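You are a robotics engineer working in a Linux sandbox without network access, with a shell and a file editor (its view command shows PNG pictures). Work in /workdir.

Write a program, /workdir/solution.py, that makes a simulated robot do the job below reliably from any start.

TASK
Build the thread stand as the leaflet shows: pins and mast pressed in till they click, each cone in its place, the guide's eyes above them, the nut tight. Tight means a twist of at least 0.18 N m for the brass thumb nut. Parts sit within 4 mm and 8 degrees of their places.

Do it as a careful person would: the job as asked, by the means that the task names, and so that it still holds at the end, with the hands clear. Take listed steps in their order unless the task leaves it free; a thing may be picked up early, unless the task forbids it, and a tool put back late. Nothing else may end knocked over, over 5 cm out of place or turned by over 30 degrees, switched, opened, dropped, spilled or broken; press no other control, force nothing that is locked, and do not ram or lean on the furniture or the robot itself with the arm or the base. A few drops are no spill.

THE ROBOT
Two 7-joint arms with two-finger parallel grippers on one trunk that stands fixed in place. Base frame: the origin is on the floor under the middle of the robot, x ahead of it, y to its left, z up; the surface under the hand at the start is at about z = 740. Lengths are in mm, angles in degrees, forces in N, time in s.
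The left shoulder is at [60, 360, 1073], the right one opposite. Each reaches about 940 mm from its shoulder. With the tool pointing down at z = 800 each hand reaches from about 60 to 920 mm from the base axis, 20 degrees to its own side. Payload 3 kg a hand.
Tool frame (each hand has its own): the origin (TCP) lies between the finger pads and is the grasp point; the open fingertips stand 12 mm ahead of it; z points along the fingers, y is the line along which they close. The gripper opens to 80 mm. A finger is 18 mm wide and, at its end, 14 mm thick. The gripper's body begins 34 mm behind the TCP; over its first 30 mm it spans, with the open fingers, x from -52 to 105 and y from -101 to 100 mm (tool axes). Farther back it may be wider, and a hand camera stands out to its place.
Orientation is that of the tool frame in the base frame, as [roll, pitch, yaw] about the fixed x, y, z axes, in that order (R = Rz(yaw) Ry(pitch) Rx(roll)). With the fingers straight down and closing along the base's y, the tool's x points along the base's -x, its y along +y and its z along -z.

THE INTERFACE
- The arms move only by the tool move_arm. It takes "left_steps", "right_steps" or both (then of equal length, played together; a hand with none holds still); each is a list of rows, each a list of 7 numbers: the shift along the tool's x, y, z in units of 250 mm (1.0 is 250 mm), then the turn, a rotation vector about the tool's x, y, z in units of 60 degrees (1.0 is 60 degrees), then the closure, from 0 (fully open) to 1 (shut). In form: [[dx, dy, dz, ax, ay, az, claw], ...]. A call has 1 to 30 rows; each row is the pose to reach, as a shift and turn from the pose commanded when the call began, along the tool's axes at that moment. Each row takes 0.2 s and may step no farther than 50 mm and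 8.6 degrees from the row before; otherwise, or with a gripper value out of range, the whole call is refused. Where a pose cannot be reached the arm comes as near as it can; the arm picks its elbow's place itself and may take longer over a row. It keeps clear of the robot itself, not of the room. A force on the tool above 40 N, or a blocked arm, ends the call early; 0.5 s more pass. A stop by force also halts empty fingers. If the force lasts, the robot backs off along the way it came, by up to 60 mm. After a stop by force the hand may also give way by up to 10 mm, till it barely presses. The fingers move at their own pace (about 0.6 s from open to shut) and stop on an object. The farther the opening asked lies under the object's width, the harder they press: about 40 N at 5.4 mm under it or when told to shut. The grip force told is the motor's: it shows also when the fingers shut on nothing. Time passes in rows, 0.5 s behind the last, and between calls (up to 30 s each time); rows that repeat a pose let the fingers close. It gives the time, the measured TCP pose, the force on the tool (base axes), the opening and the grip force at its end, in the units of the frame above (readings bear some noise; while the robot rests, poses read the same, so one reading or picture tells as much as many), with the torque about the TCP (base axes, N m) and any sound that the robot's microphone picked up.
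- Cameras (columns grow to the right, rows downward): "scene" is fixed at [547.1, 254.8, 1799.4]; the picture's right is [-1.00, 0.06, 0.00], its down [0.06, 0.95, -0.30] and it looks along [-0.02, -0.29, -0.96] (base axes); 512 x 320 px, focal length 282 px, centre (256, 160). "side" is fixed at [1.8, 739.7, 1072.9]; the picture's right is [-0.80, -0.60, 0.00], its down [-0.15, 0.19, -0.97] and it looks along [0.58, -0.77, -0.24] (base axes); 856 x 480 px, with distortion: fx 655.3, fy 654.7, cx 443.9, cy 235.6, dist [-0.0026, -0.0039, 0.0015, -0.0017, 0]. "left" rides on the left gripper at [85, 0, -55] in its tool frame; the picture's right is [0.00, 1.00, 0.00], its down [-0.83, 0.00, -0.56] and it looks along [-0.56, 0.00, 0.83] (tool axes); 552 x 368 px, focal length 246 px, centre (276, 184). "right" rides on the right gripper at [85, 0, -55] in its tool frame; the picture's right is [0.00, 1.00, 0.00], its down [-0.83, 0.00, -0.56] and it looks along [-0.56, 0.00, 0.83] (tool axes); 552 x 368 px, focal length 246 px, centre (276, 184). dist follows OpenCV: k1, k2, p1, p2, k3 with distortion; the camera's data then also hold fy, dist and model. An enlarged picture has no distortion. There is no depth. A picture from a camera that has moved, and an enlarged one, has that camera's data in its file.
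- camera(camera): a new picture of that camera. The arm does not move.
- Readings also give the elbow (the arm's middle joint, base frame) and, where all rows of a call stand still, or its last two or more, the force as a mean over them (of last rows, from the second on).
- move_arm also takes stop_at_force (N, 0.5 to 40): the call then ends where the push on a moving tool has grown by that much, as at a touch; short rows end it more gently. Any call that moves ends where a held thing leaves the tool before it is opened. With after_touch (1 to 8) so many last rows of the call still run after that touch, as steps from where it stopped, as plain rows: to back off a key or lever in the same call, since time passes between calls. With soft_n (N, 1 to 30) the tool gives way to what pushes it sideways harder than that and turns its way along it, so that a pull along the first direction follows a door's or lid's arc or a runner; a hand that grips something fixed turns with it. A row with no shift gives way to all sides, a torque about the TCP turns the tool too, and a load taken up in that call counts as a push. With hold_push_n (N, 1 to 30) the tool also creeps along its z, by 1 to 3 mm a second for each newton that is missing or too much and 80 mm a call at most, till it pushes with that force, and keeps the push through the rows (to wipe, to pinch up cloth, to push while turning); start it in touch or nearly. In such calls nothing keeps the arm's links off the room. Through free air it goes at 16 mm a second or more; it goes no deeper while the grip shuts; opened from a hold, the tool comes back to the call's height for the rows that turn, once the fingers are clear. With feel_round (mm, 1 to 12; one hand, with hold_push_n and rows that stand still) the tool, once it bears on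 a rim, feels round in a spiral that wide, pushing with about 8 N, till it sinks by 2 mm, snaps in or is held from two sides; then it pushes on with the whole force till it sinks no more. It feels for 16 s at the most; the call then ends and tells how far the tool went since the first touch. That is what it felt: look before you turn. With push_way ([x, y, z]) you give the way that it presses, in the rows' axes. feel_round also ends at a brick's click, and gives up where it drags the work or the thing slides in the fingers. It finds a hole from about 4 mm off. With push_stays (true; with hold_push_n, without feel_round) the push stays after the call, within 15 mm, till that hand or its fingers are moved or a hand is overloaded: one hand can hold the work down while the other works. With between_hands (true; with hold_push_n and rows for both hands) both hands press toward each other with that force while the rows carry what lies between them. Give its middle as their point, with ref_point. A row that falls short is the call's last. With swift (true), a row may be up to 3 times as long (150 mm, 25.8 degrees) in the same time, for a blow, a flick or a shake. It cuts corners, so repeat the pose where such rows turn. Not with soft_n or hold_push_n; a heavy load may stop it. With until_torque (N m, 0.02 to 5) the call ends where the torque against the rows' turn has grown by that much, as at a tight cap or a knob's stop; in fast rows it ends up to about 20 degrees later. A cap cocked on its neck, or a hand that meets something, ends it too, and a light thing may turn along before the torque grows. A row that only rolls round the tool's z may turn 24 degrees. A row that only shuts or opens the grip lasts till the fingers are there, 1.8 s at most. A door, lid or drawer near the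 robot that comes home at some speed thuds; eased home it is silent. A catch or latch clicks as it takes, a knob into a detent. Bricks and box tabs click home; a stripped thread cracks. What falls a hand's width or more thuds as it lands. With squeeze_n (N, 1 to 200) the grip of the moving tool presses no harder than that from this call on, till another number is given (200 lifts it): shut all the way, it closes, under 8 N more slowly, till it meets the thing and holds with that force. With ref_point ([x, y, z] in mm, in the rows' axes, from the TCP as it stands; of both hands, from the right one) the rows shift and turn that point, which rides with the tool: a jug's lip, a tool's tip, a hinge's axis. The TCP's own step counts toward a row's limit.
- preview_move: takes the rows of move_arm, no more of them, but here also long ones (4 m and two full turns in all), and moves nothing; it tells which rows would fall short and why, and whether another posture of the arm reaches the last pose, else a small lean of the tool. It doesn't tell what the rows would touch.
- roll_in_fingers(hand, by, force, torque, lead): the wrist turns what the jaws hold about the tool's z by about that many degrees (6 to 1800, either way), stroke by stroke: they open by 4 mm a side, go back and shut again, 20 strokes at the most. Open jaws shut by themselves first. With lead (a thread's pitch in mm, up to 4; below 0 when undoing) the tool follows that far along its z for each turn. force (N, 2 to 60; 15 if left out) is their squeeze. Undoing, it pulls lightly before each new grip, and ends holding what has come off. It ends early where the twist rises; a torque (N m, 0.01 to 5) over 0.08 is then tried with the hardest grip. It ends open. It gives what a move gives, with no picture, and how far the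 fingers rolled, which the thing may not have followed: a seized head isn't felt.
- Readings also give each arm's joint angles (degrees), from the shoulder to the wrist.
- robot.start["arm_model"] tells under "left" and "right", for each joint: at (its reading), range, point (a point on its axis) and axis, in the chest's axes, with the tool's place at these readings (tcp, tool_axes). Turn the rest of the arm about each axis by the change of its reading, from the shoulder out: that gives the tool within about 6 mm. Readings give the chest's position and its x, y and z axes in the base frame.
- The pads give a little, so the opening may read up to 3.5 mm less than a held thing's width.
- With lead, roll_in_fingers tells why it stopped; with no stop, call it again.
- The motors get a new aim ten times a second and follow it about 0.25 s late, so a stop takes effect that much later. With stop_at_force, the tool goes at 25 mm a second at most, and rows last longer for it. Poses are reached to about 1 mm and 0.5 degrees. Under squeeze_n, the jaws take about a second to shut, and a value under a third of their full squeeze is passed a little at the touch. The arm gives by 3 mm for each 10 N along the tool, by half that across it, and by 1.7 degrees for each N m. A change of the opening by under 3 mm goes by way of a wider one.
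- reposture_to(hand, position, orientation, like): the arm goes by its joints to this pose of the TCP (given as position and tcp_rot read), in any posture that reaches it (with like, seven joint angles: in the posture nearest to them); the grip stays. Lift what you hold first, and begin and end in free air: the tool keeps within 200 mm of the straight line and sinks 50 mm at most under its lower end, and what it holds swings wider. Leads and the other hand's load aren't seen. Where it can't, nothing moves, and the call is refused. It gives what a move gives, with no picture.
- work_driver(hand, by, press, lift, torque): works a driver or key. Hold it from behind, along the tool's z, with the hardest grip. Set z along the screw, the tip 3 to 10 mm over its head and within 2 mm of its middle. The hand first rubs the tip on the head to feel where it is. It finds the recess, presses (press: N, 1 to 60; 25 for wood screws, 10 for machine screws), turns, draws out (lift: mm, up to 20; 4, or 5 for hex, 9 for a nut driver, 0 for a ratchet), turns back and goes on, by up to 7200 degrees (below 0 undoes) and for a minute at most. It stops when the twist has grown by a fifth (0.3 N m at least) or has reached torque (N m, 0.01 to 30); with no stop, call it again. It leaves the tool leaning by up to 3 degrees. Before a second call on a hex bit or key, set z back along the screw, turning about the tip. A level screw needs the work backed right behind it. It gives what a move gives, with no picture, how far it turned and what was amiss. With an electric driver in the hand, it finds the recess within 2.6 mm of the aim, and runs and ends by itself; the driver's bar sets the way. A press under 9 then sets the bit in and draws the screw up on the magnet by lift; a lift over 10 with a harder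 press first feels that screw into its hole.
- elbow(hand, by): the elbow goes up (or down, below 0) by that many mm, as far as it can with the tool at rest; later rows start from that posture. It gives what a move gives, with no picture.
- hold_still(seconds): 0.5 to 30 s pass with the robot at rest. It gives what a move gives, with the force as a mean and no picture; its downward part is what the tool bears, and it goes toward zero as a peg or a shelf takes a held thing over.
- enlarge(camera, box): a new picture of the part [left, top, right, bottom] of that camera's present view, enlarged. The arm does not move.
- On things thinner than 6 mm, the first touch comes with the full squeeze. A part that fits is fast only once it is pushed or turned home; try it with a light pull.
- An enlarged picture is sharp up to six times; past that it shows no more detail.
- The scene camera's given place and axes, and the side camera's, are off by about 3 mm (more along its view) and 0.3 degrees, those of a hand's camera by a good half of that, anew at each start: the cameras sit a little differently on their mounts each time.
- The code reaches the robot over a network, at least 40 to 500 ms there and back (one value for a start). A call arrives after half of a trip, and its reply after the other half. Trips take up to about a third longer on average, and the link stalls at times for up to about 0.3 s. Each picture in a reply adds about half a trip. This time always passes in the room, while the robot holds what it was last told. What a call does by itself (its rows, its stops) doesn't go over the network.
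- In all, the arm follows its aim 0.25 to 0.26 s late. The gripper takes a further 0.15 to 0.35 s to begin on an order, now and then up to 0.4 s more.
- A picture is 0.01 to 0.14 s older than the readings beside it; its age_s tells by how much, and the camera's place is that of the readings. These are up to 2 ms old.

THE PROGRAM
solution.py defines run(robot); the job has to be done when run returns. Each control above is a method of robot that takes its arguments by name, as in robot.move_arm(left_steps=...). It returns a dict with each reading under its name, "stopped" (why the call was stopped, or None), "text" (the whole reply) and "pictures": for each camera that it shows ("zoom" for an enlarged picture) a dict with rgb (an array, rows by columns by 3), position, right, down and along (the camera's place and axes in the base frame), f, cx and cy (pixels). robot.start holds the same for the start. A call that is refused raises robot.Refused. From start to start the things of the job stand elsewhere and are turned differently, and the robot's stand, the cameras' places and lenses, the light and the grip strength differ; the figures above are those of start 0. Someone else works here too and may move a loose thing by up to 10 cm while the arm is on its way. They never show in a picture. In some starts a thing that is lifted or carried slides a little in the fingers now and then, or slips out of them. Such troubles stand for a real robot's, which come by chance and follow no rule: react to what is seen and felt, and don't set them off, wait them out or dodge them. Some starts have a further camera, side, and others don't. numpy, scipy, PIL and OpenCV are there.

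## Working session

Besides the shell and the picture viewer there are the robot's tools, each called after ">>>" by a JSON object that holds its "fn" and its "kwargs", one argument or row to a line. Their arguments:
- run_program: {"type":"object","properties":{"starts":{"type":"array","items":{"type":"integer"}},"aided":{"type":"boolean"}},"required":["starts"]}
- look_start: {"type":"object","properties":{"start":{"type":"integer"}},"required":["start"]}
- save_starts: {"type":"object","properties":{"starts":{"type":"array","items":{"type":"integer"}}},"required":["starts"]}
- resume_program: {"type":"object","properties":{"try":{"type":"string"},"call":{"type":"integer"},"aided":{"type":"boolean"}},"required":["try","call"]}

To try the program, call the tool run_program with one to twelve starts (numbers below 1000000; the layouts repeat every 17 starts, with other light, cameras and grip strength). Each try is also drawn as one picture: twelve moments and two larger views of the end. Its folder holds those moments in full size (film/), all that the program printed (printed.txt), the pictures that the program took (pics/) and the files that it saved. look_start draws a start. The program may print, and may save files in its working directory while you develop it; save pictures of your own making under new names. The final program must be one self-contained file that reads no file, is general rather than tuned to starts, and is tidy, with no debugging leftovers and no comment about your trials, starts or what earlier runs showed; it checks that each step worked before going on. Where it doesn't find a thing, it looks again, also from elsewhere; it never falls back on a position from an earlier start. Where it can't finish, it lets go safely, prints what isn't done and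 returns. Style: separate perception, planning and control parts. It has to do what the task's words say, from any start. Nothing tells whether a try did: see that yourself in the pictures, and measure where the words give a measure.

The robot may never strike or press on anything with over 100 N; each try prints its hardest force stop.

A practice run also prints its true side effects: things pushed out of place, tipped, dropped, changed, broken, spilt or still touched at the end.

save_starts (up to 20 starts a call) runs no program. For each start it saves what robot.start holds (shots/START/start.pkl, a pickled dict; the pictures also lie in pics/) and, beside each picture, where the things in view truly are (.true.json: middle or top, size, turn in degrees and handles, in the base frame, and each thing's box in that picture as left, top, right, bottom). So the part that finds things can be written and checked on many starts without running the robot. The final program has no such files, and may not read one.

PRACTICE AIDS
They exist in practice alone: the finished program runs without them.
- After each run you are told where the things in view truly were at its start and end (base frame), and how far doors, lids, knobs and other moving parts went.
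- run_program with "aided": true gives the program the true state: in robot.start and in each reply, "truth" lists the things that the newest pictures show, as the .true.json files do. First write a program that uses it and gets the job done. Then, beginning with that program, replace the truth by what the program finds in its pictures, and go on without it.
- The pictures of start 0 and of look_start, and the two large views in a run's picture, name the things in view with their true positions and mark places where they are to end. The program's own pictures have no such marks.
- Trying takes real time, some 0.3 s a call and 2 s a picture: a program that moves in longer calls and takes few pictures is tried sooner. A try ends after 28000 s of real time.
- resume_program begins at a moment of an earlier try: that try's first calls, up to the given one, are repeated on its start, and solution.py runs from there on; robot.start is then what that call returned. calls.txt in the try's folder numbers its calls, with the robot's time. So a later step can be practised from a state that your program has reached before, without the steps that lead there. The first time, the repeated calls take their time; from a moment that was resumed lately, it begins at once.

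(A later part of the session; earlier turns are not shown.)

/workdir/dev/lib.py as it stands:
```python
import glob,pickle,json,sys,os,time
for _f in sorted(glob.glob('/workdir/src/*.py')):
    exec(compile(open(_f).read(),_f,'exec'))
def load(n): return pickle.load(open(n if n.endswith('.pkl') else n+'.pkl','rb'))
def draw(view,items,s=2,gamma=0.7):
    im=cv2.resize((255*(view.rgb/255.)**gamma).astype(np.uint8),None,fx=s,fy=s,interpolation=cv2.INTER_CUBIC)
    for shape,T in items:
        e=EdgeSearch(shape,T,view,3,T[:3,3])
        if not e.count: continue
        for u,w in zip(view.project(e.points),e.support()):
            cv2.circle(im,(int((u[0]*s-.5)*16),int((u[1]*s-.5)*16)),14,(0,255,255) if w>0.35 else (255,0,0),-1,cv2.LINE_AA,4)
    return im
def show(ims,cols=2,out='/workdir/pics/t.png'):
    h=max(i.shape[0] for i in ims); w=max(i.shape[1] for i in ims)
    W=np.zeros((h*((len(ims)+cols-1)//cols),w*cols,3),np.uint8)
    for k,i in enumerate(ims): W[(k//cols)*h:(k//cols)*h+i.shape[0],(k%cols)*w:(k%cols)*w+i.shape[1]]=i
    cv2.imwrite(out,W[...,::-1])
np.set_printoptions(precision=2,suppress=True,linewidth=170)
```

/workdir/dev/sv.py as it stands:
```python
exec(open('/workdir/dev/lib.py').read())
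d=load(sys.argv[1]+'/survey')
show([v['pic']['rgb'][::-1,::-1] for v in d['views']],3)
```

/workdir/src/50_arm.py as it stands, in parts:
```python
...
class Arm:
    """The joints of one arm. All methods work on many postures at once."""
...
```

View /workdir/pics/t.png

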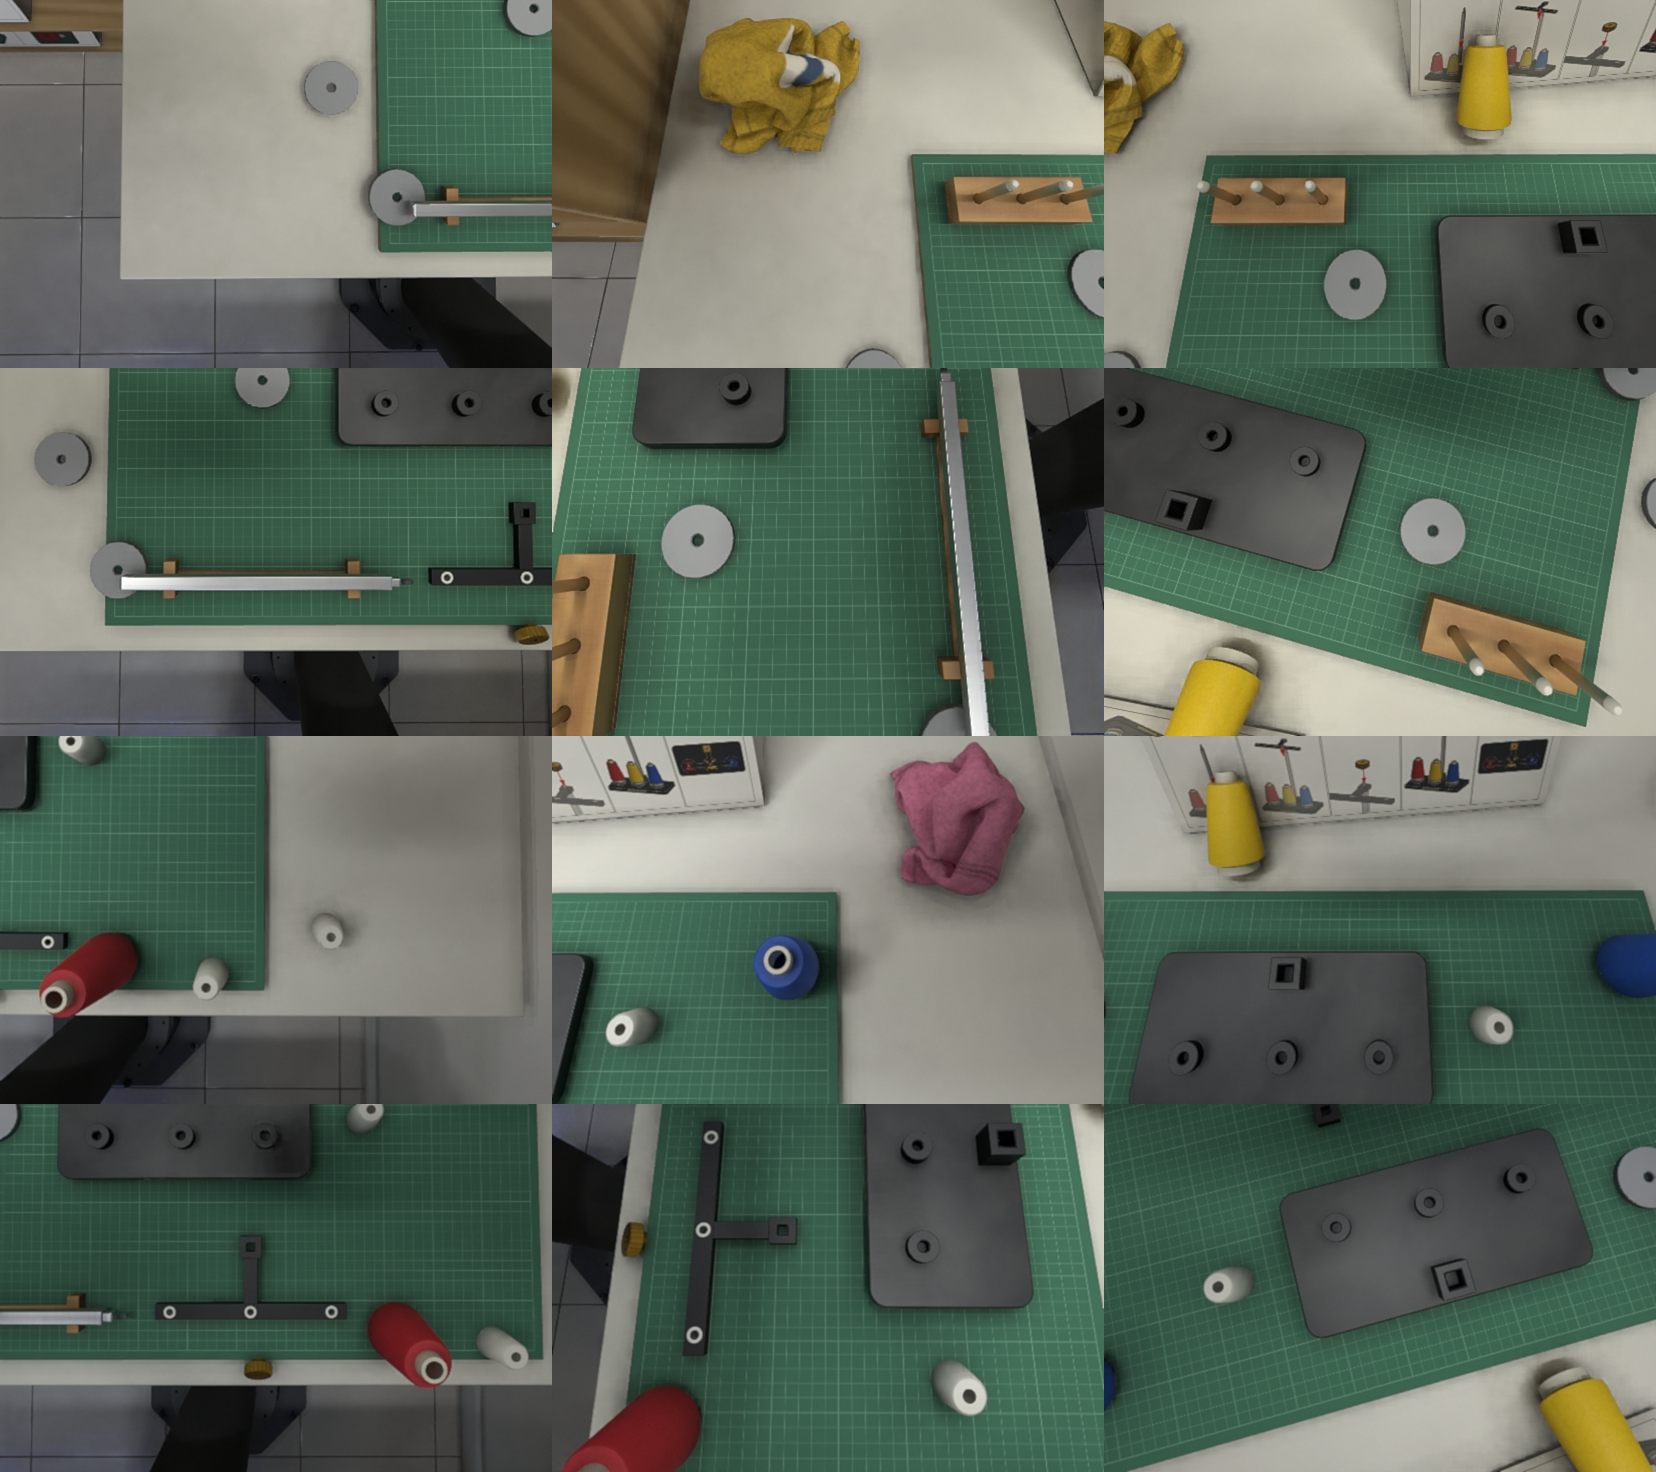

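>>> {"fn": "run_program", "kwargs": {
  "starts": [2,3,4,5,6,7,8,9,10,11,12,13],
  "aided": true
}}

```text
start 2: the program ran to its end; ended at 50 s after 29 calls; force stops 0; side effects: none; picture: runs/008_start2/film.png
truly, at the start (base frame, mm): thread stand base middle [593.0, -21.0, 771.0], turned 92.0 degrees; grey cone disc middle [497.0, 392.0, 744.0], turned -83.0 degrees; white cone insert middle [466.0, -33.0, 768.0], turned -154.0 degrees; red thread cone middle [366.0, -217.0, 800.0], turned -166.0 degrees; grey cone disc middle [509.0, 292.0, 753.0], turned 89.0 degrees; white cone insert middle [282.0, -226.0, 768.0], turned -80.0 degrees; yellow thread cone middle [728.0, -206.0, 763.0], turned 96.0 degrees; grey cone disc middle [412.0, 347.0, 753.0], turned 61.0 degrees; white cone insert middle [316.0, -390.0, 753.0], turned 161.0 degrees; blue thread cone middle [474.0, -442.0, 763.0], turned 169.0 degrees; thread guide middle [363.0, -65.0, 754.0], turned -90.0 degrees; steel spool pin middle [598.0, 310.0, 804.0], turned -90.0 degrees; steel spool pin middle [598.0, 270.0, 804.0], turned -90.0 degrees; steel spool pin middle [598.0, 230.0, 804.0], turned -90.0 degrees; square mast middle [328.0, 194.0, 769.0], turned 134.0 degrees; brass thumb nut middle [449.0, 70.0, 756.0], turned -49.0 degrees
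truly, at the end (base frame, mm): thread stand base middle [593.0, -21.0, 771.0], turned 92.0 degrees; grey cone disc middle [497.0, 392.0, 744.0], turned -83.0 degrees; white cone insert middle [466.0, -33.0, 768.0], turned -154.0 degrees; red thread cone middle [366.0, -217.0, 800.0], turned -166.0 degrees; grey cone disc middle [509.0, 292.0, 753.0], turned 89.0 degrees; white cone insert middle [282.0, -226.0, 768.0], turned -80.0 degrees; yellow thread cone middle [728.0, -206.0, 763.0], turned 96.0 degrees; grey cone disc middle [412.0, 347.0, 753.0], turned 61.0 degrees; white cone insert middle [316.0, -390.0, 753.0], turned 161.0 degrees; blue thread cone middle [474.0, -442.0, 763.0], turned 169.0 degrees; thread guide middle [363.0, -65.0, 754.0], turned -90.0 degrees; steel spool pin middle [598.0, 310.0, 804.0], turned -90.0 degrees; steel spool pin middle [598.0, 270.0, 804.0], turned -90.0 degrees; steel spool pin middle [598.0, 230.0, 804.0], turned -90.0 degrees; square mast middle [328.0, 194.0, 769.0], turned 134.0 degrees; brass thumb nut middle [449.0, 70.0, 756.0], turned -49.0 degrees

start 3: the program ran to its end; ended at 49 s after 29 calls; force stops 2, the hardest at 46 N; side effects: none; picture: runs/008_start3/film.png
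truly, at the start (base frame, mm): thread stand base middle [549.0, 121.0, 771.0], turned 89.0 degrees; grey cone disc middle [442.0, 548.0, 744.0], turned 11.0 degrees; white cone insert middle [615.0, -246.0, 768.0], turned -180.0 degrees; red thread cone middle [548.0, -124.0, 800.0], turned -118.0 degrees; grey cone disc middle [526.0, 300.0, 753.0], turned -12.0 degrees; white cone insert middle [396.0, -206.0, 768.0], turned -134.0 degrees; yellow thread cone middle [381.0, -77.0, 800.0], turned 91.0 degrees; grey cone disc middle [550.0, 425.0, 753.0], turned -133.0 degrees; white cone insert middle [659.0, -93.0, 768.0], turned -19.0 degrees; blue thread cone middle [683.0, 51.0, 800.0], turned 171.0 degrees; thread guide middle [399.0, 78.0, 754.0], turned -93.0 degrees; steel spool pin middle [648.0, 410.0, 804.0], turned -90.0 degrees; steel spool pin middle [648.0, 370.0, 804.0], turned -90.0 degrees; steel spool pin middle [648.0, 330.0, 804.0], turned -90.0 degrees; square mast middle [378.0, 294.0, 769.0], turned 110.0 degrees; brass thumb nut middle [419.0, -289.0, 747.0], turned -66.0 degrees
truly, at the end (base frame, mm): thread stand base middle [549.0, 121.0, 771.0], turned 89.0 degrees; grey cone disc middle [442.0, 548.0, 744.0], turned 11.0 degrees; white cone insert middle [615.0, -246.0, 768.0], turned -180.0 degrees; red thread cone middle [548.0, -124.0, 800.0], turned -118.0 degrees; grey cone disc middle [526.0, 300.0, 753.0], turned -12.0 degrees; white cone insert middle [396.0, -206.0, 768.0], turned -134.0 degrees; yellow thread cone middle [381.0, -77.0, 800.0], turned 91.0 degrees; grey cone disc middle [550.0, 425.0, 753.0], turned -133.0 degrees; white cone insert middle [659.0, -93.0, 768.0], turned -19.0 degrees; blue thread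 cone middle [683.0, 51.0, 800.0], turned 171.0 degrees; thread guide middle [399.0, 78.0, 754.0], turned -93.0 degrees; steel spool pin middle [648.0, 410.0, 804.0], turned -90.0 degrees; steel spool pin middle [648.0, 370.0, 804.0], turned -90.0 degrees; steel spool pin middle [648.0, 330.0, 804.0], turned -90.0 degrees; square mast middle [378.0, 294.0, 769.0], turned 110.0 degrees; brass thumb nut middle [419.0, -289.0, 747.0], turned -66.0 degrees

start 4: the program ran to its end; ended at 51 s after 29 calls; force stops 2, the hardest at 40 N; side effects: none; picture: runs/008_start4/film.png
truly, at the start (base frame, mm): thread stand base middle [523.0, 100.0, 771.0], turned -90.0 degrees; grey cone disc middle [417.0, 289.0, 753.0], turned 32.0 degrees; white cone insert middle [259.0, 68.0, 763.0], turned 61.0 degrees; red thread cone middle [416.0, -170.0, 800.0], turned -105.0 degrees; grey cone disc middle [580.0, 547.0, 744.0], turned -140.0 degrees; white cone insert middle [657.0, -276.0, 763.0], turned -89.0 degrees; yellow thread cone middle [639.0, -29.0, 800.0], turned -74.0 degrees; grey cone disc middle [376.0, 469.0, 751.0], turned 47.0 degrees; white cone insert middle [379.0, -276.0, 763.0], turned 78.0 degrees; blue thread cone middle [497.0, -114.0, 800.0], turned 9.0 degrees; thread guide middle [362.0, 35.0, 754.0], turned -90.0 degrees; steel spool pin middle [598.0, 410.0, 804.0], turned -90.0 degrees; steel spool pin middle [598.0, 370.0, 804.0], turned -90.0 degrees; steel spool pin middle [598.0, 330.0, 804.0], turned -90.0 degrees; square mast middle [328.0, 294.0, 769.0], turned 118.0 degrees; brass thumb nut middle [271.0, 148.0, 752.0], turned 103.0 degrees
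truly, at the end (base frame, mm): thread stand base middle [523.0, 100.0, 771.0], turned -90.0 degrees; grey cone disc middle [417.0, 289.0, 753.0], turned 32.0 degrees; white cone insert middle [259.0, 68.0, 763.0], turned 61.0 degrees; red thread cone middle [416.0, -170.0, 800.0], turned -105.0 degrees; grey cone disc middle [580.0, 547.0, 744.0], turned -140.0 degrees; white cone insert middle [657.0, -276.0, 763.0], turned -89.0 degrees; yellow thread cone middle [639.0, -29.0, 800.0], turned -74.0 degrees; grey cone disc middle [376.0, 469.0, 751.0], turned 47.0 degrees; white cone insert middle [379.0, -276.0, 763.0], turned 78.0 degrees; blue thread cone middle [497.0, -114.0, 800.0], turned 9.0 degrees; thread guide middle [362.0, 35.0, 754.0], turned -90.0 degrees; steel spool pin middle [598.0, 410.0, 804.0], turned -90.0 degrees; steel spool pin middle [598.0, 370.0, 804.0], turned -90.0 degrees; steel spool pin middle [598.0, 330.0, 804.0], turned -90.0 degrees; square mast middle [328.0, 294.0, 769.0], turned 118.0 degrees; brass thumb nut middle [271.0, 148.0, 752.0], turned 103.0 degrees

start 5: the program ran to its end; ended at 52 s after 29 calls; force stops 0; side effects: none; picture: runs/008_start5/film.png
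truly, at the start (base frame, mm): thread stand base middle [573.0, 0.0, 771.0], turned -90.0 degrees; grey cone disc middle [837.0, 245.0, 744.0], turned -132.0 degrees; white cone insert middle [623.0, -354.0, 768.0], turned 173.0 degrees; red thread cone middle [686.0, -116.0, 800.0], turned 72.0 degrees; grey cone disc middle [657.0, 392.0, 744.0], turned 9.0 degrees; white cone insert middle [472.0, 92.0, 768.0], turned -56.0 degrees; yellow thread cone middle [474.0, -243.0, 800.0], turned 78.0 degrees; grey cone disc middle [714.0, 157.0, 750.0], turned -74.0 degrees; white cone insert middle [565.0, -180.0, 768.0], turned 4.0 degrees; blue thread cone middle [793.0, -312.0, 763.0], turned 103.0 degrees; thread guide middle [380.0, -108.0, 754.0], turned 35.0 degrees; steel spool pin middle [648.0, 310.0, 804.0], turned -90.0 degrees; steel spool pin middle [648.0, 270.0, 804.0], turned -90.0 degrees; steel spool pin middle [648.0, 230.0, 804.0], turned -90.0 degrees; square mast middle [378.0, 194.0, 769.0], turned 119.0 degrees; brass thumb nut middle [508.0, -433.0, 747.0], turned 83.0 degrees
truly, at the end (base frame, mm): thread stand base middle [573.0, 0.0, 771.0], turned -90.0 degrees; grey cone disc middle [837.0, 245.0, 744.0], turned -132.0 degrees; white cone insert middle [623.0, -354.0, 768.0], turned 173.0 degrees; red thread cone middle [686.0, -116.0, 800.0], turned 72.0 degrees; grey cone disc middle [657.0, 392.0, 744.0], turned 9.0 degrees; white cone insert middle [472.0, 92.0, 768.0], turned -56.0 degrees; yellow thread cone middle [474.0, -243.0, 800.0], turned 78.0 degrees; grey cone disc middle [714.0, 157.0, 750.0], turned -74.0 degrees; white cone insert middle [565.0, -180.0, 768.0], turned 4.0 degrees; blue thread cone middle [793.0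, -312.0, 763.0], turned 103.0 degrees; thread guide middle [380.0, -108.0, 754.0], turned 35.0 degrees; steel spool pin middle [648.0, 310.0, 804.0], turned -90.0 degrees; steel spool pin middle [648.0, 270.0, 804.0], turned -90.0 degrees; steel spool pin middle [648.0, 230.0, 804.0], turned -90.0 degrees; square mast middle [378.0, 194.0, 769.0], turned 119.0 degrees; brass thumb nut middle [508.0, -433.0, 747.0], turned 83.0 degrees

start 6: the program ran to its end; ended at 52 s after 29 calls; force stops 2, the hardest at 40 N; side effects: none; picture: runs/008_start6/film.png
truly, at the start (base frame, mm): thread stand base middle [612.0, 77.0, 771.0], turned 106.0 degrees; grey cone disc middle [597.0, 489.0, 744.0], turned 127.0 degrees; white cone insert middle [523.0, -121.0, 768.0], turned -45.0 degrees; red thread cone middle [335.0, -237.0, 800.0], turned 176.0 degrees; grey cone disc middle [727.0, 357.0, 744.0], turned 0.0 degrees; white cone insert middle [527.0, -332.0, 759.0], turned -75.0 degrees; yellow thread cone middle [638.0, -110.0, 800.0], turned -90.0 degrees; grey cone disc middle [762.0, 464.0, 744.0], turned 75.0 degrees; white cone insert middle [440.0, -136.0, 768.0], turned -74.0 degrees; blue thread cone middle [662.0, -212.0, 800.0], turned -54.0 degrees; thread guide middle [412.0, 35.0, 754.0], turned -90.0 degrees; steel spool pin middle [648.0, 410.0, 804.0], turned -90.0 degrees; steel spool pin middle [648.0, 370.0, 804.0], turned -90.0 degrees; steel spool pin middle [648.0, 330.0, 804.0], turned -90.0 degrees; square mast middle [378.0, 294.0, 769.0], turned 125.0 degrees; brass thumb nut middle [332.0, -61.0, 756.0], turned 111.0 degrees
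truly, at the end (base frame, mm): thread stand base middle [612.0, 77.0, 771.0], turned 106.0 degrees; grey cone disc middle [597.0, 489.0, 744.0], turned 127.0 degrees; white cone insert middle [523.0, -121.0, 768.0], turned -45.0 degrees; red thread cone middle [335.0, -237.0, 800.0], turned 176.0 degrees; grey cone disc middle [727.0, 357.0, 744.0], turned 0.0 degrees; white cone insert middle [527.0, -332.0, 759.0], turned -75.0 degrees; yellow thread cone middle [638.0, -110.0, 800.0], turned -90.0 degrees; grey cone disc middle [762.0, 464.0, 744.0], turned 75.0 degrees; white cone insert middle [440.0, -136.0, 768.0], turned -74.0 degrees; blue thread cone middle [662.0, -212.0, 800.0], turned -54.0 degrees; thread guide middle [412.0, 35.0, 754.0], turned -90.0 degrees; steel spool pin middle [648.0, 410.0, 804.0], turned -90.0 degrees; steel spool pin middle [648.0, 370.0, 804.0], turned -90.0 degrees; steel spool pin middle [648.0, 330.0, 804.0], turned -90.0 degrees; square mast middle [378.0, 294.0, 769.0], turned 125.0 degrees; brass thumb nut middle [332.0, -61.0, 756.0], turned 111.0 degrees

start 7: the program ran to its end; ended at 59 s after 29 calls; force stops 0; side effects: none; picture: runs/008_start7/film.png
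truly, at the start (base frame, mm): thread stand base middle [573.0, -50.0, 771.0], turned -90.0 degrees; grey cone disc middle [527.0, 251.0, 753.0], turned 149.0 degrees; white cone insert middle [679.0, -347.0, 768.0], turned -44.0 degrees; red thread cone middle [508.0, -310.0, 800.0], turned 64.0 degrees; grey cone disc middle [556.0, 130.0, 753.0], turned -69.0 degrees; white cone insert middle [549.0, -489.0, 759.0], turned -43.0 degrees; yellow thread cone middle [616.0, -267.0, 800.0], turned 74.0 degrees; grey cone disc middle [445.0, 104.0, 753.0], turned -158.0 degrees; white cone insert middle [681.0, -155.0, 768.0], turned -13.0 degrees; blue thread cone middle [682.0, -44.0, 800.0], turned -95.0 degrees; thread guide middle [393.0, -171.0, 754.0], turned 95.0 degrees; steel spool pin middle [648.0, 260.0, 804.0], turned -90.0 degrees; steel spool pin middle [648.0, 220.0, 804.0], turned -90.0 degrees; steel spool pin middle [648.0, 180.0, 804.0], turned -90.0 degrees; square mast middle [378.0, 144.0, 769.0], turned 121.0 degrees; brass thumb nut middle [426.0, -35.0, 756.0], turned -3.0 degrees
truly, at the end (base frame, mm): thread stand base middle [573.0, -50.0, 771.0], turned -90.0 degrees; grey cone disc middle [527.0, 251.0, 753.0], turned 149.0 degrees; white cone insert middle [679.0, -347.0, 768.0], turned -44.0 degrees; red thread cone middle [508.0, -310.0, 800.0], turned 64.0 degrees; grey cone disc middle [556.0, 130.0, 753.0], turned -69.0 degrees; white cone insert middle [549.0, -489.0, 759.0], turned -43.0 degrees; yellow thread cone middle [616.0, -267.0, 800.0], turned 74.0 degrees; grey cone disc middle [445.0, 104.0, 753.0], turned -158.0 degrees; white cone insert middle [681.0, -155.0, 768.0], turned -13.0 degrees; blue thread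 cone middle [682.0, -44.0, 800.0], turned -95.0 degrees; thread guide middle [393.0, -171.0, 754.0], turned 95.0 degrees; steel spool pin middle [648.0, 260.0, 804.0], turned -90.0 degrees; steel spool pin middle [648.0, 220.0, 804.0], turned -90.0 degrees; steel spool pin middle [648.0, 180.0, 804.0], turned -90.0 degrees; square mast middle [378.0, 144.0, 769.0], turned 121.0 degrees; brass thumb nut middle [426.0, -35.0, 756.0], turned -3.0 degrees

start 8: the program ran to its end; ended at 52 s after 29 calls; force stops 0; side effects: none; picture: runs/008_start8/film.png
truly, at the start (base frame, mm): thread stand base middle [577.0, 98.0, 771.0], turned -76.0 degrees; grey cone disc middle [489.0, 459.0, 744.0], turned -112.0 degrees; white cone insert middle [676.0, -115.0, 759.0], turned 92.0 degrees; red thread cone middle [706.0, -288.0, 791.0], turned -74.0 degrees; grey cone disc middle [732.0, 323.0, 744.0], turned 163.0 degrees; white cone insert middle [425.0, -265.0, 768.0], turned 105.0 degrees; yellow thread cone middle [355.0, -176.0, 800.0], turned 44.0 degrees; grey cone disc middle [373.0, 409.0, 753.0], turned 81.0 degrees; white cone insert middle [445.0, -372.0, 759.0], turned 9.0 degrees; blue thread cone middle [536.0, -366.0, 791.0], turned 42.0 degrees; thread guide middle [346.0, 55.0, 754.0], turned 38.0 degrees; steel spool pin middle [608.0, 365.0, 804.0], turned -92.0 degrees; steel spool pin middle [607.0, 325.0, 804.0], turned -92.0 degrees; steel spool pin middle [605.0, 285.0, 804.0], turned -92.0 degrees; square mast middle [334.0, 258.0, 769.0], turned 131.0 degrees; brass thumb nut middle [273.0, -205.0, 756.0], turned -62.0 degrees
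truly, at the end (base frame, mm): thread stand base middle [577.0, 98.0, 771.0], turned -76.0 degrees; grey cone disc middle [489.0, 459.0, 744.0], turned -112.0 degrees; white cone insert middle [676.0, -115.0, 759.0], turned 92.0 degrees; red thread cone middle [706.0, -288.0, 791.0], turned -74.0 degrees; grey cone disc middle [732.0, 323.0, 744.0], turned 163.0 degrees; white cone insert middle [425.0, -265.0, 768.0], turned 105.0 degrees; yellow thread cone middle [355.0, -176.0, 800.0], turned 44.0 degrees; grey cone disc middle [373.0, 409.0, 753.0], turned 81.0 degrees; white cone insert middle [445.0, -372.0, 759.0], turned 9.0 degrees; blue thread cone middle [536.0, -366.0, 791.0], turned 42.0 degrees; thread guide middle [346.0, 55.0, 754.0], turned 38.0 degrees; steel spool pin middle [608.0, 365.0, 804.0], turned -92.0 degrees; steel spool pin middle [607.0, 325.0, 804.0], turned -92.0 degrees; steel spool pin middle [605.0, 285.0, 804.0], turned -92.0 degrees; square mast middle [334.0, 258.0, 769.0], turned 131.0 degrees; brass thumb nut middle [273.0, -205.0, 756.0], turned -62.0 degrees

start 9: the program ran to its end; ended at 51 s after 29 calls; force stops 0; side effects: none; picture: runs/008_start9/film.png
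truly, at the start (base frame, mm): thread stand base middle [623.0, 0.0, 771.0], turned -90.0 degrees; grey cone disc middle [503.0, 200.0, 753.0], turned 162.0 degrees; white cone insert middle [644.0, -406.0, 759.0], turned 117.0 degrees; red thread cone middle [818.0, -170.0, 785.0], turned 73.0 degrees; grey cone disc middle [758.0, 36.0, 751.0], turned 129.0 degrees; white cone insert middle [517.0, -13.0, 768.0], turned 94.0 degrees; yellow thread cone middle [642.0, -218.0, 800.0], turned -15.0 degrees; grey cone disc middle [692.0, 400.0, 744.0], turned -51.0 degrees; white cone insert middle [362.0, -276.0, 763.0], turned 146.0 degrees; blue thread cone middle [435.0, -248.0, 800.0], turned -170.0 degrees; thread guide middle [434.0, -33.0, 754.0], turned 98.0 degrees; steel spool pin middle [698.0, 310.0, 804.0], turned -90.0 degrees; steel spool pin middle [698.0, 270.0, 804.0], turned -90.0 degrees; steel spool pin middle [698.0, 230.0, 804.0], turned -90.0 degrees; square mast middle [428.0, 194.0, 769.0], turned 116.0 degrees; brass thumb nut middle [468.0, -416.0, 747.0], turned 161.0 degrees
truly, at the end (base frame, mm): thread stand base middle [623.0, 0.0, 771.0], turned -90.0 degrees; grey cone disc middle [503.0, 200.0, 753.0], turned 162.0 degrees; white cone insert middle [644.0, -406.0, 759.0], turned 117.0 degrees; red thread cone middle [818.0, -170.0, 785.0], turned 73.0 degrees; grey cone disc middle [758.0, 36.0, 751.0], turned 129.0 degrees; white cone insert middle [517.0, -13.0, 768.0], turned 94.0 degrees; yellow thread cone middle [642.0, -218.0, 800.0], turned -15.0 degrees; grey cone disc middle [692.0, 400.0, 744.0], turned -51.0 degrees; white cone insert middle [362.0, -276.0, 763.0], turned 146.0 degrees; blue thread cone middle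 [435.0, -248.0, 800.0], turned -170.0 degrees; thread guide middle [434.0, -33.0, 754.0], turned 98.0 degrees; steel spool pin middle [698.0, 310.0, 804.0], turned -90.0 degrees; steel spool pin middle [698.0, 270.0, 804.0], turned -90.0 degrees; steel spool pin middle [698.0, 230.0, 804.0], turned -90.0 degrees; square mast middle [428.0, 194.0, 769.0], turned 116.0 degrees; brass thumb nut middle [468.0, -416.0, 747.0], turned 161.0 degrees

start 10: the program ran to its end; ended at 48 s after 29 calls; force stops 2, the hardest at 40 N; side effects: none; picture: runs/008_start10/film.png
truly, at the start (base frame, mm): thread stand base middle [673.0, 100.0, 771.0], turned -90.0 degrees; grey cone disc middle [822.0, 386.0, 749.0], turned -51.0 degrees; white cone insert middle [544.0, -122.0, 768.0], turned -105.0 degrees; red thread cone middle [640.0, -108.0, 800.0], turned -100.0 degrees; grey cone disc middle [793.0, 44.0, 753.0], turned -136.0 degrees; white cone insert middle [817.0, -101.0, 763.0], turned 148.0 degrees; yellow thread cone middle [506.0, -286.0, 791.0], turned -71.0 degrees; grey cone disc middle [485.0, 462.0, 752.0], turned -158.0 degrees; white cone insert middle [834.0, -193.0, 759.0], turned -84.0 degrees; blue thread cone middle [733.0, -76.0, 800.0], turned 91.0 degrees; thread guide middle [514.0, 45.0, 754.0], turned 87.0 degrees; steel spool pin middle [748.0, 410.0, 804.0], turned -90.0 degrees; steel spool pin middle [748.0, 370.0, 804.0], turned -90.0 degrees; steel spool pin middle [748.0, 330.0, 804.0], turned -90.0 degrees; square mast middle [478.0, 294.0, 769.0], turned 120.0 degrees; brass thumb nut middle [422.0, -52.0, 752.0], turned -88.0 degrees
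truly, at the end (base frame, mm): thread stand base middle [673.0, 100.0, 771.0], turned -90.0 degrees; grey cone disc middle [822.0, 386.0, 749.0], turned -51.0 degrees; white cone insert middle [544.0, -122.0, 768.0], turned -105.0 degrees; red thread cone middle [640.0, -108.0, 800.0], turned -100.0 degrees; grey cone disc middle [793.0, 44.0, 753.0], turned -136.0 degrees; white cone insert middle [817.0, -101.0, 763.0], turned 148.0 degrees; yellow thread cone middle [506.0, -286.0, 791.0], turned -71.0 degrees; grey cone disc middle [485.0, 462.0, 752.0], turned -158.0 degrees; white cone insert middle [834.0, -193.0, 759.0], turned -84.0 degrees; blue thread cone middle [733.0, -76.0, 800.0], turned 91.0 degrees; thread guide middle [514.0, 45.0, 754.0], turned 87.0 degrees; steel spool pin middle [748.0, 410.0, 804.0], turned -90.0 degrees; steel spool pin middle [748.0, 370.0, 804.0], turned -90.0 degrees; steel spool pin middle [748.0, 330.0, 804.0], turned -90.0 degrees; square mast middle [478.0, 294.0, 769.0], turned 120.0 degrees; brass thumb nut middle [422.0, -52.0, 752.0], turned -88.0 degrees

start 11: the program ran to its end; ended at 54 s after 29 calls; force stops 2, the hardest at 40 N; side effects: none; picture: runs/008_start11/film.png
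truly, at the start (base frame, mm): thread stand base middle [504.0, 66.0, 771.0], turned -83.0 degrees; grey cone disc middle [594.0, 523.0, 744.0], turned -22.0 degrees; white cone insert middle [693.0, -200.0, 759.0], turned -30.0 degrees; red thread cone middle [493.0, -300.0, 791.0], turned 167.0 degrees; grey cone disc middle [740.0, 390.0, 744.0], turned 123.0 degrees; white cone insert middle [627.0, 25.0, 768.0], turned -25.0 degrees; yellow thread cone middle [521.0, -121.0, 800.0], turned -11.0 degrees; grey cone disc middle [493.0, 418.0, 753.0], turned -147.0 degrees; white cone insert middle [303.0, -207.0, 768.0], turned 142.0 degrees; blue thread cone middle [592.0, -258.0, 800.0], turned -73.0 degrees; thread guide middle [362.0, 35.0, 754.0], turned -90.0 degrees; steel spool pin middle [598.0, 410.0, 804.0], turned -90.0 degrees; steel spool pin middle [598.0, 370.0, 804.0], turned -90.0 degrees; steel spool pin middle [598.0, 330.0, 804.0], turned -90.0 degrees; square mast middle [328.0, 294.0, 769.0], turned 112.0 degrees; brass thumb nut middle [398.0, -267.0, 752.0], turned 111.0 degrees
truly, at the end (base frame, mm): thread stand base middle [504.0, 66.0, 771.0], turned -83.0 degrees; grey cone disc middle [594.0, 523.0, 744.0], turned -22.0 degrees; white cone insert middle [693.0, -200.0, 759.0], turned -30.0 degrees; red thread cone middle [493.0, -300.0, 791.0], turned 167.0 degrees; grey cone disc middle [740.0, 390.0, 744.0], turned 123.0 degrees; white cone insert middle [627.0, 25.0, 768.0], turned -25.0 degrees; yellow thread cone middle [521.0, -121.0, 800.0], turned -11.0 degrees; grey cone disc middle [493.0, 418.0, 753.0], turned -147.0 degrees; white cone insert middle [303.0, -207.0, 768.0], turned 142.0 degrees; blue thread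 cone middle [592.0, -258.0, 800.0], turned -73.0 degrees; thread guide middle [362.0, 35.0, 754.0], turned -90.0 degrees; steel spool pin middle [598.0, 410.0, 804.0], turned -90.0 degrees; steel spool pin middle [598.0, 370.0, 804.0], turned -90.0 degrees; steel spool pin middle [598.0, 330.0, 804.0], turned -90.0 degrees; square mast middle [328.0, 294.0, 769.0], turned 112.0 degrees; brass thumb nut middle [398.0, -267.0, 752.0], turned 111.0 degrees

start 12: the program ran to its end; ended at 48 s after 29 calls; force stops 2, the hardest at 40 N; side effects: none; picture: runs/008_start12/film.png
truly, at the start (base frame, mm): thread stand base middle [519.0, 109.0, 771.0], turned -89.0 degrees; grey cone disc middle [447.0, 359.0, 753.0], turned -114.0 degrees; white cone insert middle [661.0, 19.0, 763.0], turned -157.0 degrees; red thread cone middle [529.0, -330.0, 791.0], turned -144.0 degrees; grey cone disc middle [396.0, 476.0, 751.0], turned -101.0 degrees; white cone insert middle [395.0, -304.0, 759.0], turned 125.0 degrees; yellow thread cone middle [714.0, -230.0, 791.0], turned -179.0 degrees; grey cone disc middle [674.0, 453.0, 744.0], turned -36.0 degrees; white cone insert middle [651.0, -285.0, 759.0], turned -102.0 degrees; blue thread cone middle [707.0, 98.0, 775.0], turned -83.0 degrees; thread guide middle [318.0, 34.0, 754.0], turned 153.0 degrees; steel spool pin middle [589.0, 420.0, 804.0], turned -89.0 degrees; steel spool pin middle [590.0, 380.0, 804.0], turned -89.0 degrees; steel spool pin middle [590.0, 340.0, 804.0], turned -89.0 degrees; square mast middle [321.0, 300.0, 769.0], turned 119.0 degrees; brass thumb nut middle [513.0, -134.0, 756.0], turned 153.0 degrees
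truly, at the end (base frame, mm): thread stand base middle [519.0, 109.0, 771.0], turned -89.0 degrees; grey cone disc middle [447.0, 359.0, 753.0], turned -114.0 degrees; white cone insert middle [661.0, 19.0, 763.0], turned -157.0 degrees; red thread cone middle [529.0, -330.0, 791.0], turned -144.0 degrees; grey cone disc middle [396.0, 476.0, 751.0], turned -101.0 degrees; white cone insert middle [395.0, -304.0, 759.0], turned 125.0 degrees; yellow thread cone middle [714.0, -230.0, 791.0], turned -179.0 degrees; grey cone disc middle [674.0, 453.0, 744.0], turned -36.0 degrees; white cone insert middle [651.0, -285.0, 759.0], turned -102.0 degrees; blue thread cone middle [707.0, 98.0, 775.0], turned -83.0 degrees; thread guide middle [318.0, 34.0, 754.0], turned 153.0 degrees; steel spool pin middle [589.0, 420.0, 804.0], turned -89.0 degrees; steel spool pin middle [590.0, 380.0, 804.0], turned -89.0 degrees; steel spool pin middle [590.0, 340.0, 804.0], turned -89.0 degrees; square mast middle [321.0, 300.0, 769.0], turned 119.0 degrees; brass thumb nut middle [513.0, -134.0, 756.0], turned 153.0 degrees

start 13: the program ran to its end; ended at 49 s after 29 calls; force stops 0; side effects: none; picture: runs/008_start13/film.png
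truly, at the start (base frame, mm): thread stand base middle [572.0, 65.0, 771.0], turned -91.0 degrees; grey cone disc middle [464.0, 356.0, 753.0], turned 120.0 degrees; white cone insert middle [430.0, -153.0, 768.0], turned -33.0 degrees; red thread cone middle [585.0, -364.0, 791.0], turned -96.0 degrees; grey cone disc middle [716.0, 60.0, 749.0], turned 80.0 degrees; white cone insert middle [670.0, -13.0, 768.0], turned -4.0 degrees; yellow thread cone middle [495.0, -364.0, 791.0], turned 82.0 degrees; grey cone disc middle [459.0, 450.0, 749.0], turned -2.0 degrees; white cone insert middle [330.0, -171.0, 768.0], turned 12.0 degrees; blue thread cone middle [580.0, -257.0, 800.0], turned 161.0 degrees; thread guide middle [410.0, 3.0, 754.0], turned -91.0 degrees; steel spool pin middle [653.0, 374.0, 804.0], turned -91.0 degrees; steel spool pin middle [652.0, 334.0, 804.0], turned -91.0 degrees; steel spool pin middle [651.0, 294.0, 804.0], turned -91.0 degrees; square mast middle [381.0, 263.0, 769.0], turned 117.0 degrees; brass thumb nut middle [517.0, -179.0, 756.0], turned -139.0 degrees
truly, at the end (base frame, mm): thread stand base middle [572.0, 65.0, 771.0], turned -91.0 degrees; grey cone disc middle [464.0, 356.0, 753.0], turned 120.0 degrees; white cone insert middle [430.0, -153.0, 768.0], turned -33.0 degrees; red thread cone middle [585.0, -364.0, 791.0], turned -96.0 degrees; grey cone disc middle [716.0, 60.0, 749.0], turned 80.0 degrees; white cone insert middle [670.0, -13.0, 768.0], turned -4.0 degrees; yellow thread cone middle [495.0, -364.0, 791.0], turned 82.0 degrees; grey cone disc middle [459.0, 450.0, 749.0], turned -2.0 degrees; white cone insert middle [330.0, -171.0, 768.0], turned 12.0 degrees; blue thread cone middle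 [580.0, -257.0, 800.0], turned 161.0 degrees; thread guide middle [410.0, 3.0, 754.0], turned -91.0 degrees; steel spool pin middle [653.0, 374.0, 804.0], turned -91.0 degrees; steel spool pin middle [652.0, 334.0, 804.0], turned -91.0 degrees; steel spool pin middle [651.0, 294.0, 804.0], turned -91.0 degrees; square mast middle [381.0, 263.0, 769.0], turned 117.0 degrees; brass thumb nut middle [517.0, -179.0, 756.0], turned -139.0 degrees
```

>>> {"fn": "run_program", "kwargs": {
  "starts": [14,15,16],
  "aided": true
}}

```text
start 14: the program ran to its end; ended at 50 s after 29 calls; force stops 2, the hardest at 40 N; side effects: none; picture: runs/009_start14/film.png
truly, at the start (base frame, mm): thread stand base middle [656.0, 132.0, 771.0], turned 93.0 degrees; grey cone disc middle [675.0, 482.0, 749.0], turned -168.0 degrees; white cone insert middle [674.0, -287.0, 759.0], turned -135.0 degrees; red thread cone middle [539.0, -206.0, 800.0], turned 36.0 degrees; grey cone disc middle [555.0, 330.0, 753.0], turned 89.0 degrees; white cone insert middle [687.0, -48.0, 768.0], turned -158.0 degrees; yellow thread cone middle [634.0, -111.0, 800.0], turned 1.0 degrees; grey cone disc middle [473.0, 536.0, 744.0], turned 73.0 degrees; white cone insert middle [551.0, -290.0, 759.0], turned -178.0 degrees; blue thread cone middle [828.0, -246.0, 763.0], turned -85.0 degrees; thread guide middle [442.0, -12.0, 754.0], turned 127.0 degrees; steel spool pin middle [698.0, 410.0, 804.0], turned -90.0 degrees; steel spool pin middle [698.0, 370.0, 804.0], turned -90.0 degrees; steel spool pin middle [698.0, 330.0, 804.0], turned -90.0 degrees; square mast middle [428.0, 294.0, 769.0], turned 128.0 degrees; brass thumb nut middle [450.0, -239.0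, 756.0], turned 69.0 degrees
truly, at the end (base frame, mm): thread stand base middle [656.0, 132.0, 771.0], turned 93.0 degrees; grey cone disc middle [675.0, 482.0, 749.0], turned -168.0 degrees; white cone insert middle [674.0, -287.0, 759.0], turned -135.0 degrees; red thread cone middle [539.0, -206.0, 800.0], turned 36.0 degrees; grey cone disc middle [555.0, 330.0, 753.0], turned 89.0 degrees; white cone insert middle [687.0, -48.0, 768.0], turned -158.0 degrees; yellow thread cone middle [634.0, -111.0, 800.0], turned 1.0 degrees; grey cone disc middle [473.0, 536.0, 744.0], turned 73.0 degrees; white cone insert middle [551.0, -290.0, 759.0], turned -178.0 degrees; blue thread cone middle [828.0, -246.0, 763.0], turned -85.0 degrees; thread guide middle [442.0, -12.0, 754.0], turned 127.0 degrees; steel spool pin middle [698.0, 410.0, 804.0], turned -90.0 degrees; steel spool pin middle [698.0, 370.0, 804.0], turned -90.0 degrees; steel spool pin middle [698.0, 330.0, 804.0], turned -90.0 degrees; square mast middle [428.0, 294.0, 769.0], turned 128.0 degrees; brass thumb nut middle [450.0, -239.0, 756.0], turned 69.0 degrees

start 15: the program ran to its end; ended at 52 s after 29 calls; force stops 0; side effects: none; picture: runs/009_start15/film.png
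truly, at the start (base frame, mm): thread stand base middle [558.0, 10.0, 771.0], turned 133.0 degrees; grey cone disc middle [672.0, 277.0, 751.0], turned -171.0 degrees; white cone insert middle [577.0, -283.0, 768.0], turned 111.0 degrees; red thread cone middle [496.0, -177.0, 800.0], turned 126.0 degrees; grey cone disc middle [455.0, 291.0, 753.0], turned -131.0 degrees; white cone insert middle [269.0, -122.0, 759.0], turned 53.0 degrees; yellow thread cone middle [601.0, -180.0, 800.0], turned -133.0 degrees; grey cone disc middle [506.0, 394.0, 749.0], turned -127.0 degrees; white cone insert middle [398.0, -410.0, 759.0], turned -45.0 degrees; blue thread cone middle [352.0, -335.0, 800.0], turned -86.0 degrees; thread guide middle [370.0, -53.0, 754.0], turned -91.0 degrees; steel spool pin middle [614.0, 316.0, 804.0], turned -91.0 degrees; steel spool pin middle [613.0, 276.0, 804.0], turned -91.0 degrees; steel spool pin middle [612.0, 236.0, 804.0], turned -91.0 degrees; square mast middle [342.0, 207.0, 769.0], turned 124.0 degrees; brass thumb nut middle [503.0, -359.0, 752.0], turned -153.0 degrees
truly, at the end (base frame, mm): thread stand base middle [558.0, 10.0, 771.0], turned 133.0 degrees; grey cone disc middle [672.0, 277.0, 751.0], turned -171.0 degrees; white cone insert middle [577.0, -283.0, 768.0], turned 111.0 degrees; red thread cone middle [496.0, -177.0, 800.0], turned 126.0 degrees; grey cone disc middle [455.0, 291.0, 753.0], turned -131.0 degrees; white cone insert middle [269.0, -122.0, 759.0], turned 53.0 degrees; yellow thread cone middle [601.0, -180.0, 800.0], turned -133.0 degrees; grey cone disc middle [506.0, 394.0, 749.0], turned -127.0 degrees; white cone insert middle [398.0, -410.0, 759.0], turned -45.0 degrees; blue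 thread cone middle [352.0, -335.0, 800.0], turned -86.0 degrees; thread guide middle [370.0, -53.0, 754.0], turned -91.0 degrees; steel spool pin middle [614.0, 316.0, 804.0], turned -91.0 degrees; steel spool pin middle [613.0, 276.0, 804.0], turned -91.0 degrees; steel spool pin middle [612.0, 236.0, 804.0], turned -91.0 degrees; square mast middle [342.0, 207.0, 769.0], turned 124.0 degrees; brass thumb nut middle [503.0, -359.0, 752.0], turned -153.0 degrees

start 16: the program ran to its end; ended at 50 s after 29 calls; force stops 2, the hardest at 40 N; side effects: none; picture: runs/009_start16/film.png
truly, at the start (base frame, mm): thread stand base middle [573.0, 100.0, 771.0], turned -90.0 degrees; grey cone disc middle [514.0, 528.0, 744.0], turned 107.0 degrees; white cone insert middle [404.0, -134.0, 768.0], turned -161.0 degrees; red thread cone middle [479.0, -338.0, 791.0], turned 11.0 degrees; grey cone disc middle [453.0, 237.0, 753.0], turned 144.0 degrees; white cone insert middle [358.0, -199.0, 768.0], turned -130.0 degrees; yellow thread cone middle [693.0, 12.0, 800.0], turned 178.0 degrees; grey cone disc middle [466.0, 349.0, 753.0], turned -75.0 degrees; white cone insert middle [728.0, -69.0, 753.0], turned -75.0 degrees; blue thread cone middle [787.0, -175.0, 763.0], turned 103.0 degrees; thread guide middle [388.0, 82.0, 754.0], turned 33.0 degrees; steel spool pin middle [648.0, 410.0, 804.0], turned -90.0 degrees; steel spool pin middle [648.0, 370.0, 804.0], turned -90.0 degrees; steel spool pin middle [648.0, 330.0, 804.0], turned -90.0 degrees; square mast middle [378.0, 294.0, 769.0], turned 119.0 degrees; brass thumb nut middle [527.0, -133.0, 756.0], turned 85.0 degrees
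truly, at the end (base frame, mm): thread stand base middle [573.0, 100.0, 771.0], turned -90.0 degrees; grey cone disc middle [514.0, 528.0, 744.0], turned 107.0 degrees; white cone insert middle [404.0, -134.0, 768.0], turned -161.0 degrees; red thread cone middle [479.0, -338.0, 791.0], turned 11.0 degrees; grey cone disc middle [453.0, 237.0, 753.0], turned 144.0 degrees; white cone insert middle [358.0, -199.0, 768.0], turned -130.0 degrees; yellow thread cone middle [693.0, 12.0, 800.0], turned 178.0 degrees; grey cone disc middle [466.0, 349.0, 753.0], turned -75.0 degrees; white cone insert middle [728.0, -69.0, 753.0], turned -75.0 degrees; blue thread cone middle [787.0, -175.0, 763.0], turned 103.0 degrees; thread guide middle [388.0, 82.0, 754.0], turned 33.0 degrees; steel spool pin middle [648.0, 410.0, 804.0], turned -90.0 degrees; steel spool pin middle [648.0, 370.0, 804.0], turned -90.0 degrees; steel spool pin middle [648.0, 330.0, 804.0], turned -90.0 degrees; square mast middle [378.0, 294.0, 769.0], turned 119.0 degrees; brass thumb nut middle [527.0, -133.0, 756.0], turned 85.0 degrees
```

```bash
cd /workdir; stat -c '%y %n' runs/00[89]*/solution.py runs/00[89]*/survey.pkl | cut -c12-19,36- | paste - - - -; grep -h -v None runs/00[789]*/log.txt | head
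```

```text
17:57:22 runs/008_start10/solution.py	17:56:21 runs/008_start11/solution.py	17:56:21 runs/008_start12/solution.py	17:57:19 runs/008_start13/solution.py
17:56:22 runs/008_start2/solution.py	17:56:50 runs/008_start3/solution.py	17:56:52 runs/008_start4/solution.py	17:56:51 runs/008_start5/solution.py
17:57:22 runs/008_start6/solution.py	17:57:22 runs/008_start7/solution.py	17:56:21 runs/008_start8/solution.py	17:56:49 runs/008_start9/solution.py
17:58:53 runs/009_start14/solution.py	17:58:53 runs/009_start15/solution.py	17:58:52 runs/009_start16/solution.py	17:58:10 runs/008_start10/survey.pkl
17:57:23 runs/008_start11/survey.pkl	17:57:17 runs/008_start12/survey.pkl	17:58:10 runs/008_start13/survey.pkl	17:57:23 runs/008_start2/survey.pkl
17:57:48 runs/008_start3/survey.pkl	17:57:50 runs/008_start4/survey.pkl	17:57:47 runs/008_start5/survey.pkl	17:58:14 runs/008_start6/survey.pkl
17:58:18 runs/008_start7/survey.pkl	17:57:20 runs/008_start8/survey.pkl	17:57:44 runs/008_start9/survey.pkl	17:59:46 runs/009_start14/survey.pkl
17:59:48 runs/009_start15/survey.pkl	17:59:49 runs/009_start16/survey.pkl		
right stopped in row 8 (right hand): the force on the tool passed its limit at 40 N (the readings are from after the stop); the commanded pose is now the measured one gap [40.92  0.54] strain 0.40 q [ -1.5 -34.7 -10.8 151.1  -6.5  63.1  -7.9] mine [-35.6 -35.2  14.7 149.9   9.3  64.7 -27.5]
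 -5.200e+00]
 -5.200e+00]
right stopped in row 5 (right hand): the force on the tool passed its limit at 40 N (the readings are from after the stop); the commanded pose is now the measured one gap [40.88 15.74] strain 0.40 q [-11.3 -35.   -1.6 152.5  -1.2  60.3 -27.6] mine [-35.6 -35.2  14.7 149.9   9.3  64.7 -27.5]
right stopped in row 7 (right hand): the force on the tool passed its limit at 40 N (the readings are from after the stop); the commanded pose is now the measured one gap [43.39  0.59] strain 0.41 q [ -3.8 -33.1  -8.3 149.5  -4.9  63.1  -9.1] mine [-12.6 -34.3  -6.3 150.   -3.9  64.2 -16.1]
right stopped in row 6 (right hand): the force on the tool passed its limit at 40 N (the readings are from after the stop); the commanded pose is now the measured one gap [40.83 15.33] strain 0.41 q [-13.  -34.8   0.2 152.1  -0.6  60.7 -27.7] mine [-12.6 -34.3  -6.3 150.   -3.9  64.2 -16.1]
right stopped in row 8 (right hand): the force on the tool passed its limit at 40 N (the readings are from after the stop); the commanded pose is now the measured one gap [47.12  0.41] strain 0.41 q [ -3.  -31.5  -8.8 148.   -5.1  63.1  -8.6] mine [-11.9 -34.3  -7.  150.   -4.4  64.2 -15.7]
 -1.980e+01] mine [-11.8 -34.3  -6.9 150.   -4.3  64.2 -15.7]
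right stopped in row 6 (right hand): the force on the tool passed its limit at 40 N (the readings are from after the stop); the commanded pose is now the measured one gap [40.4  13.67] strain 0.41 q [-13.1 -34.7   0.5 152.   -1.   60.8 -25.7] mine [-11.9 -34.3  -7.  150.   -4.4  64.2 -15.7]
 -1.940e+01] mine [ -4.3 -35.1 -13.8 149.9  -8.7  64.7 -11.9]
```

```bash
cd /workdir
mkdir -p data; for s in $(seq 0 16); do cp runs/00[789]_start$s/survey.pkl data/survey$s.pkl; done
cat > dev/sv2.py <<'EOF'
exec(open('/workdir/dev/lib.py').read())
ims=[]
for s in (3,12): 
    d=load(f'/workdir/data/survey{s}'); ims+= [d['views'][k]['pic']['rgb'][::-1,::-1] for k in (6,7)]
    ims.append(cv2.resize(cv2.imread(sorted(glob.glob(f'/workdir/runs/008_start{s}/film/*'))[1])[...,::-1],(552,368)))
show(ims,3)
EOF
python3 dev/sv2.py; ls runs/008_start3/film
```

```text
00_0s.png
01_6s.png
02_6s.png
03_15s.png
04_24s.png
05_24s.png
06_30s.png
07_30s.png
08_39s.png
09_47s.png
10_47s.png
11_49s.png
```

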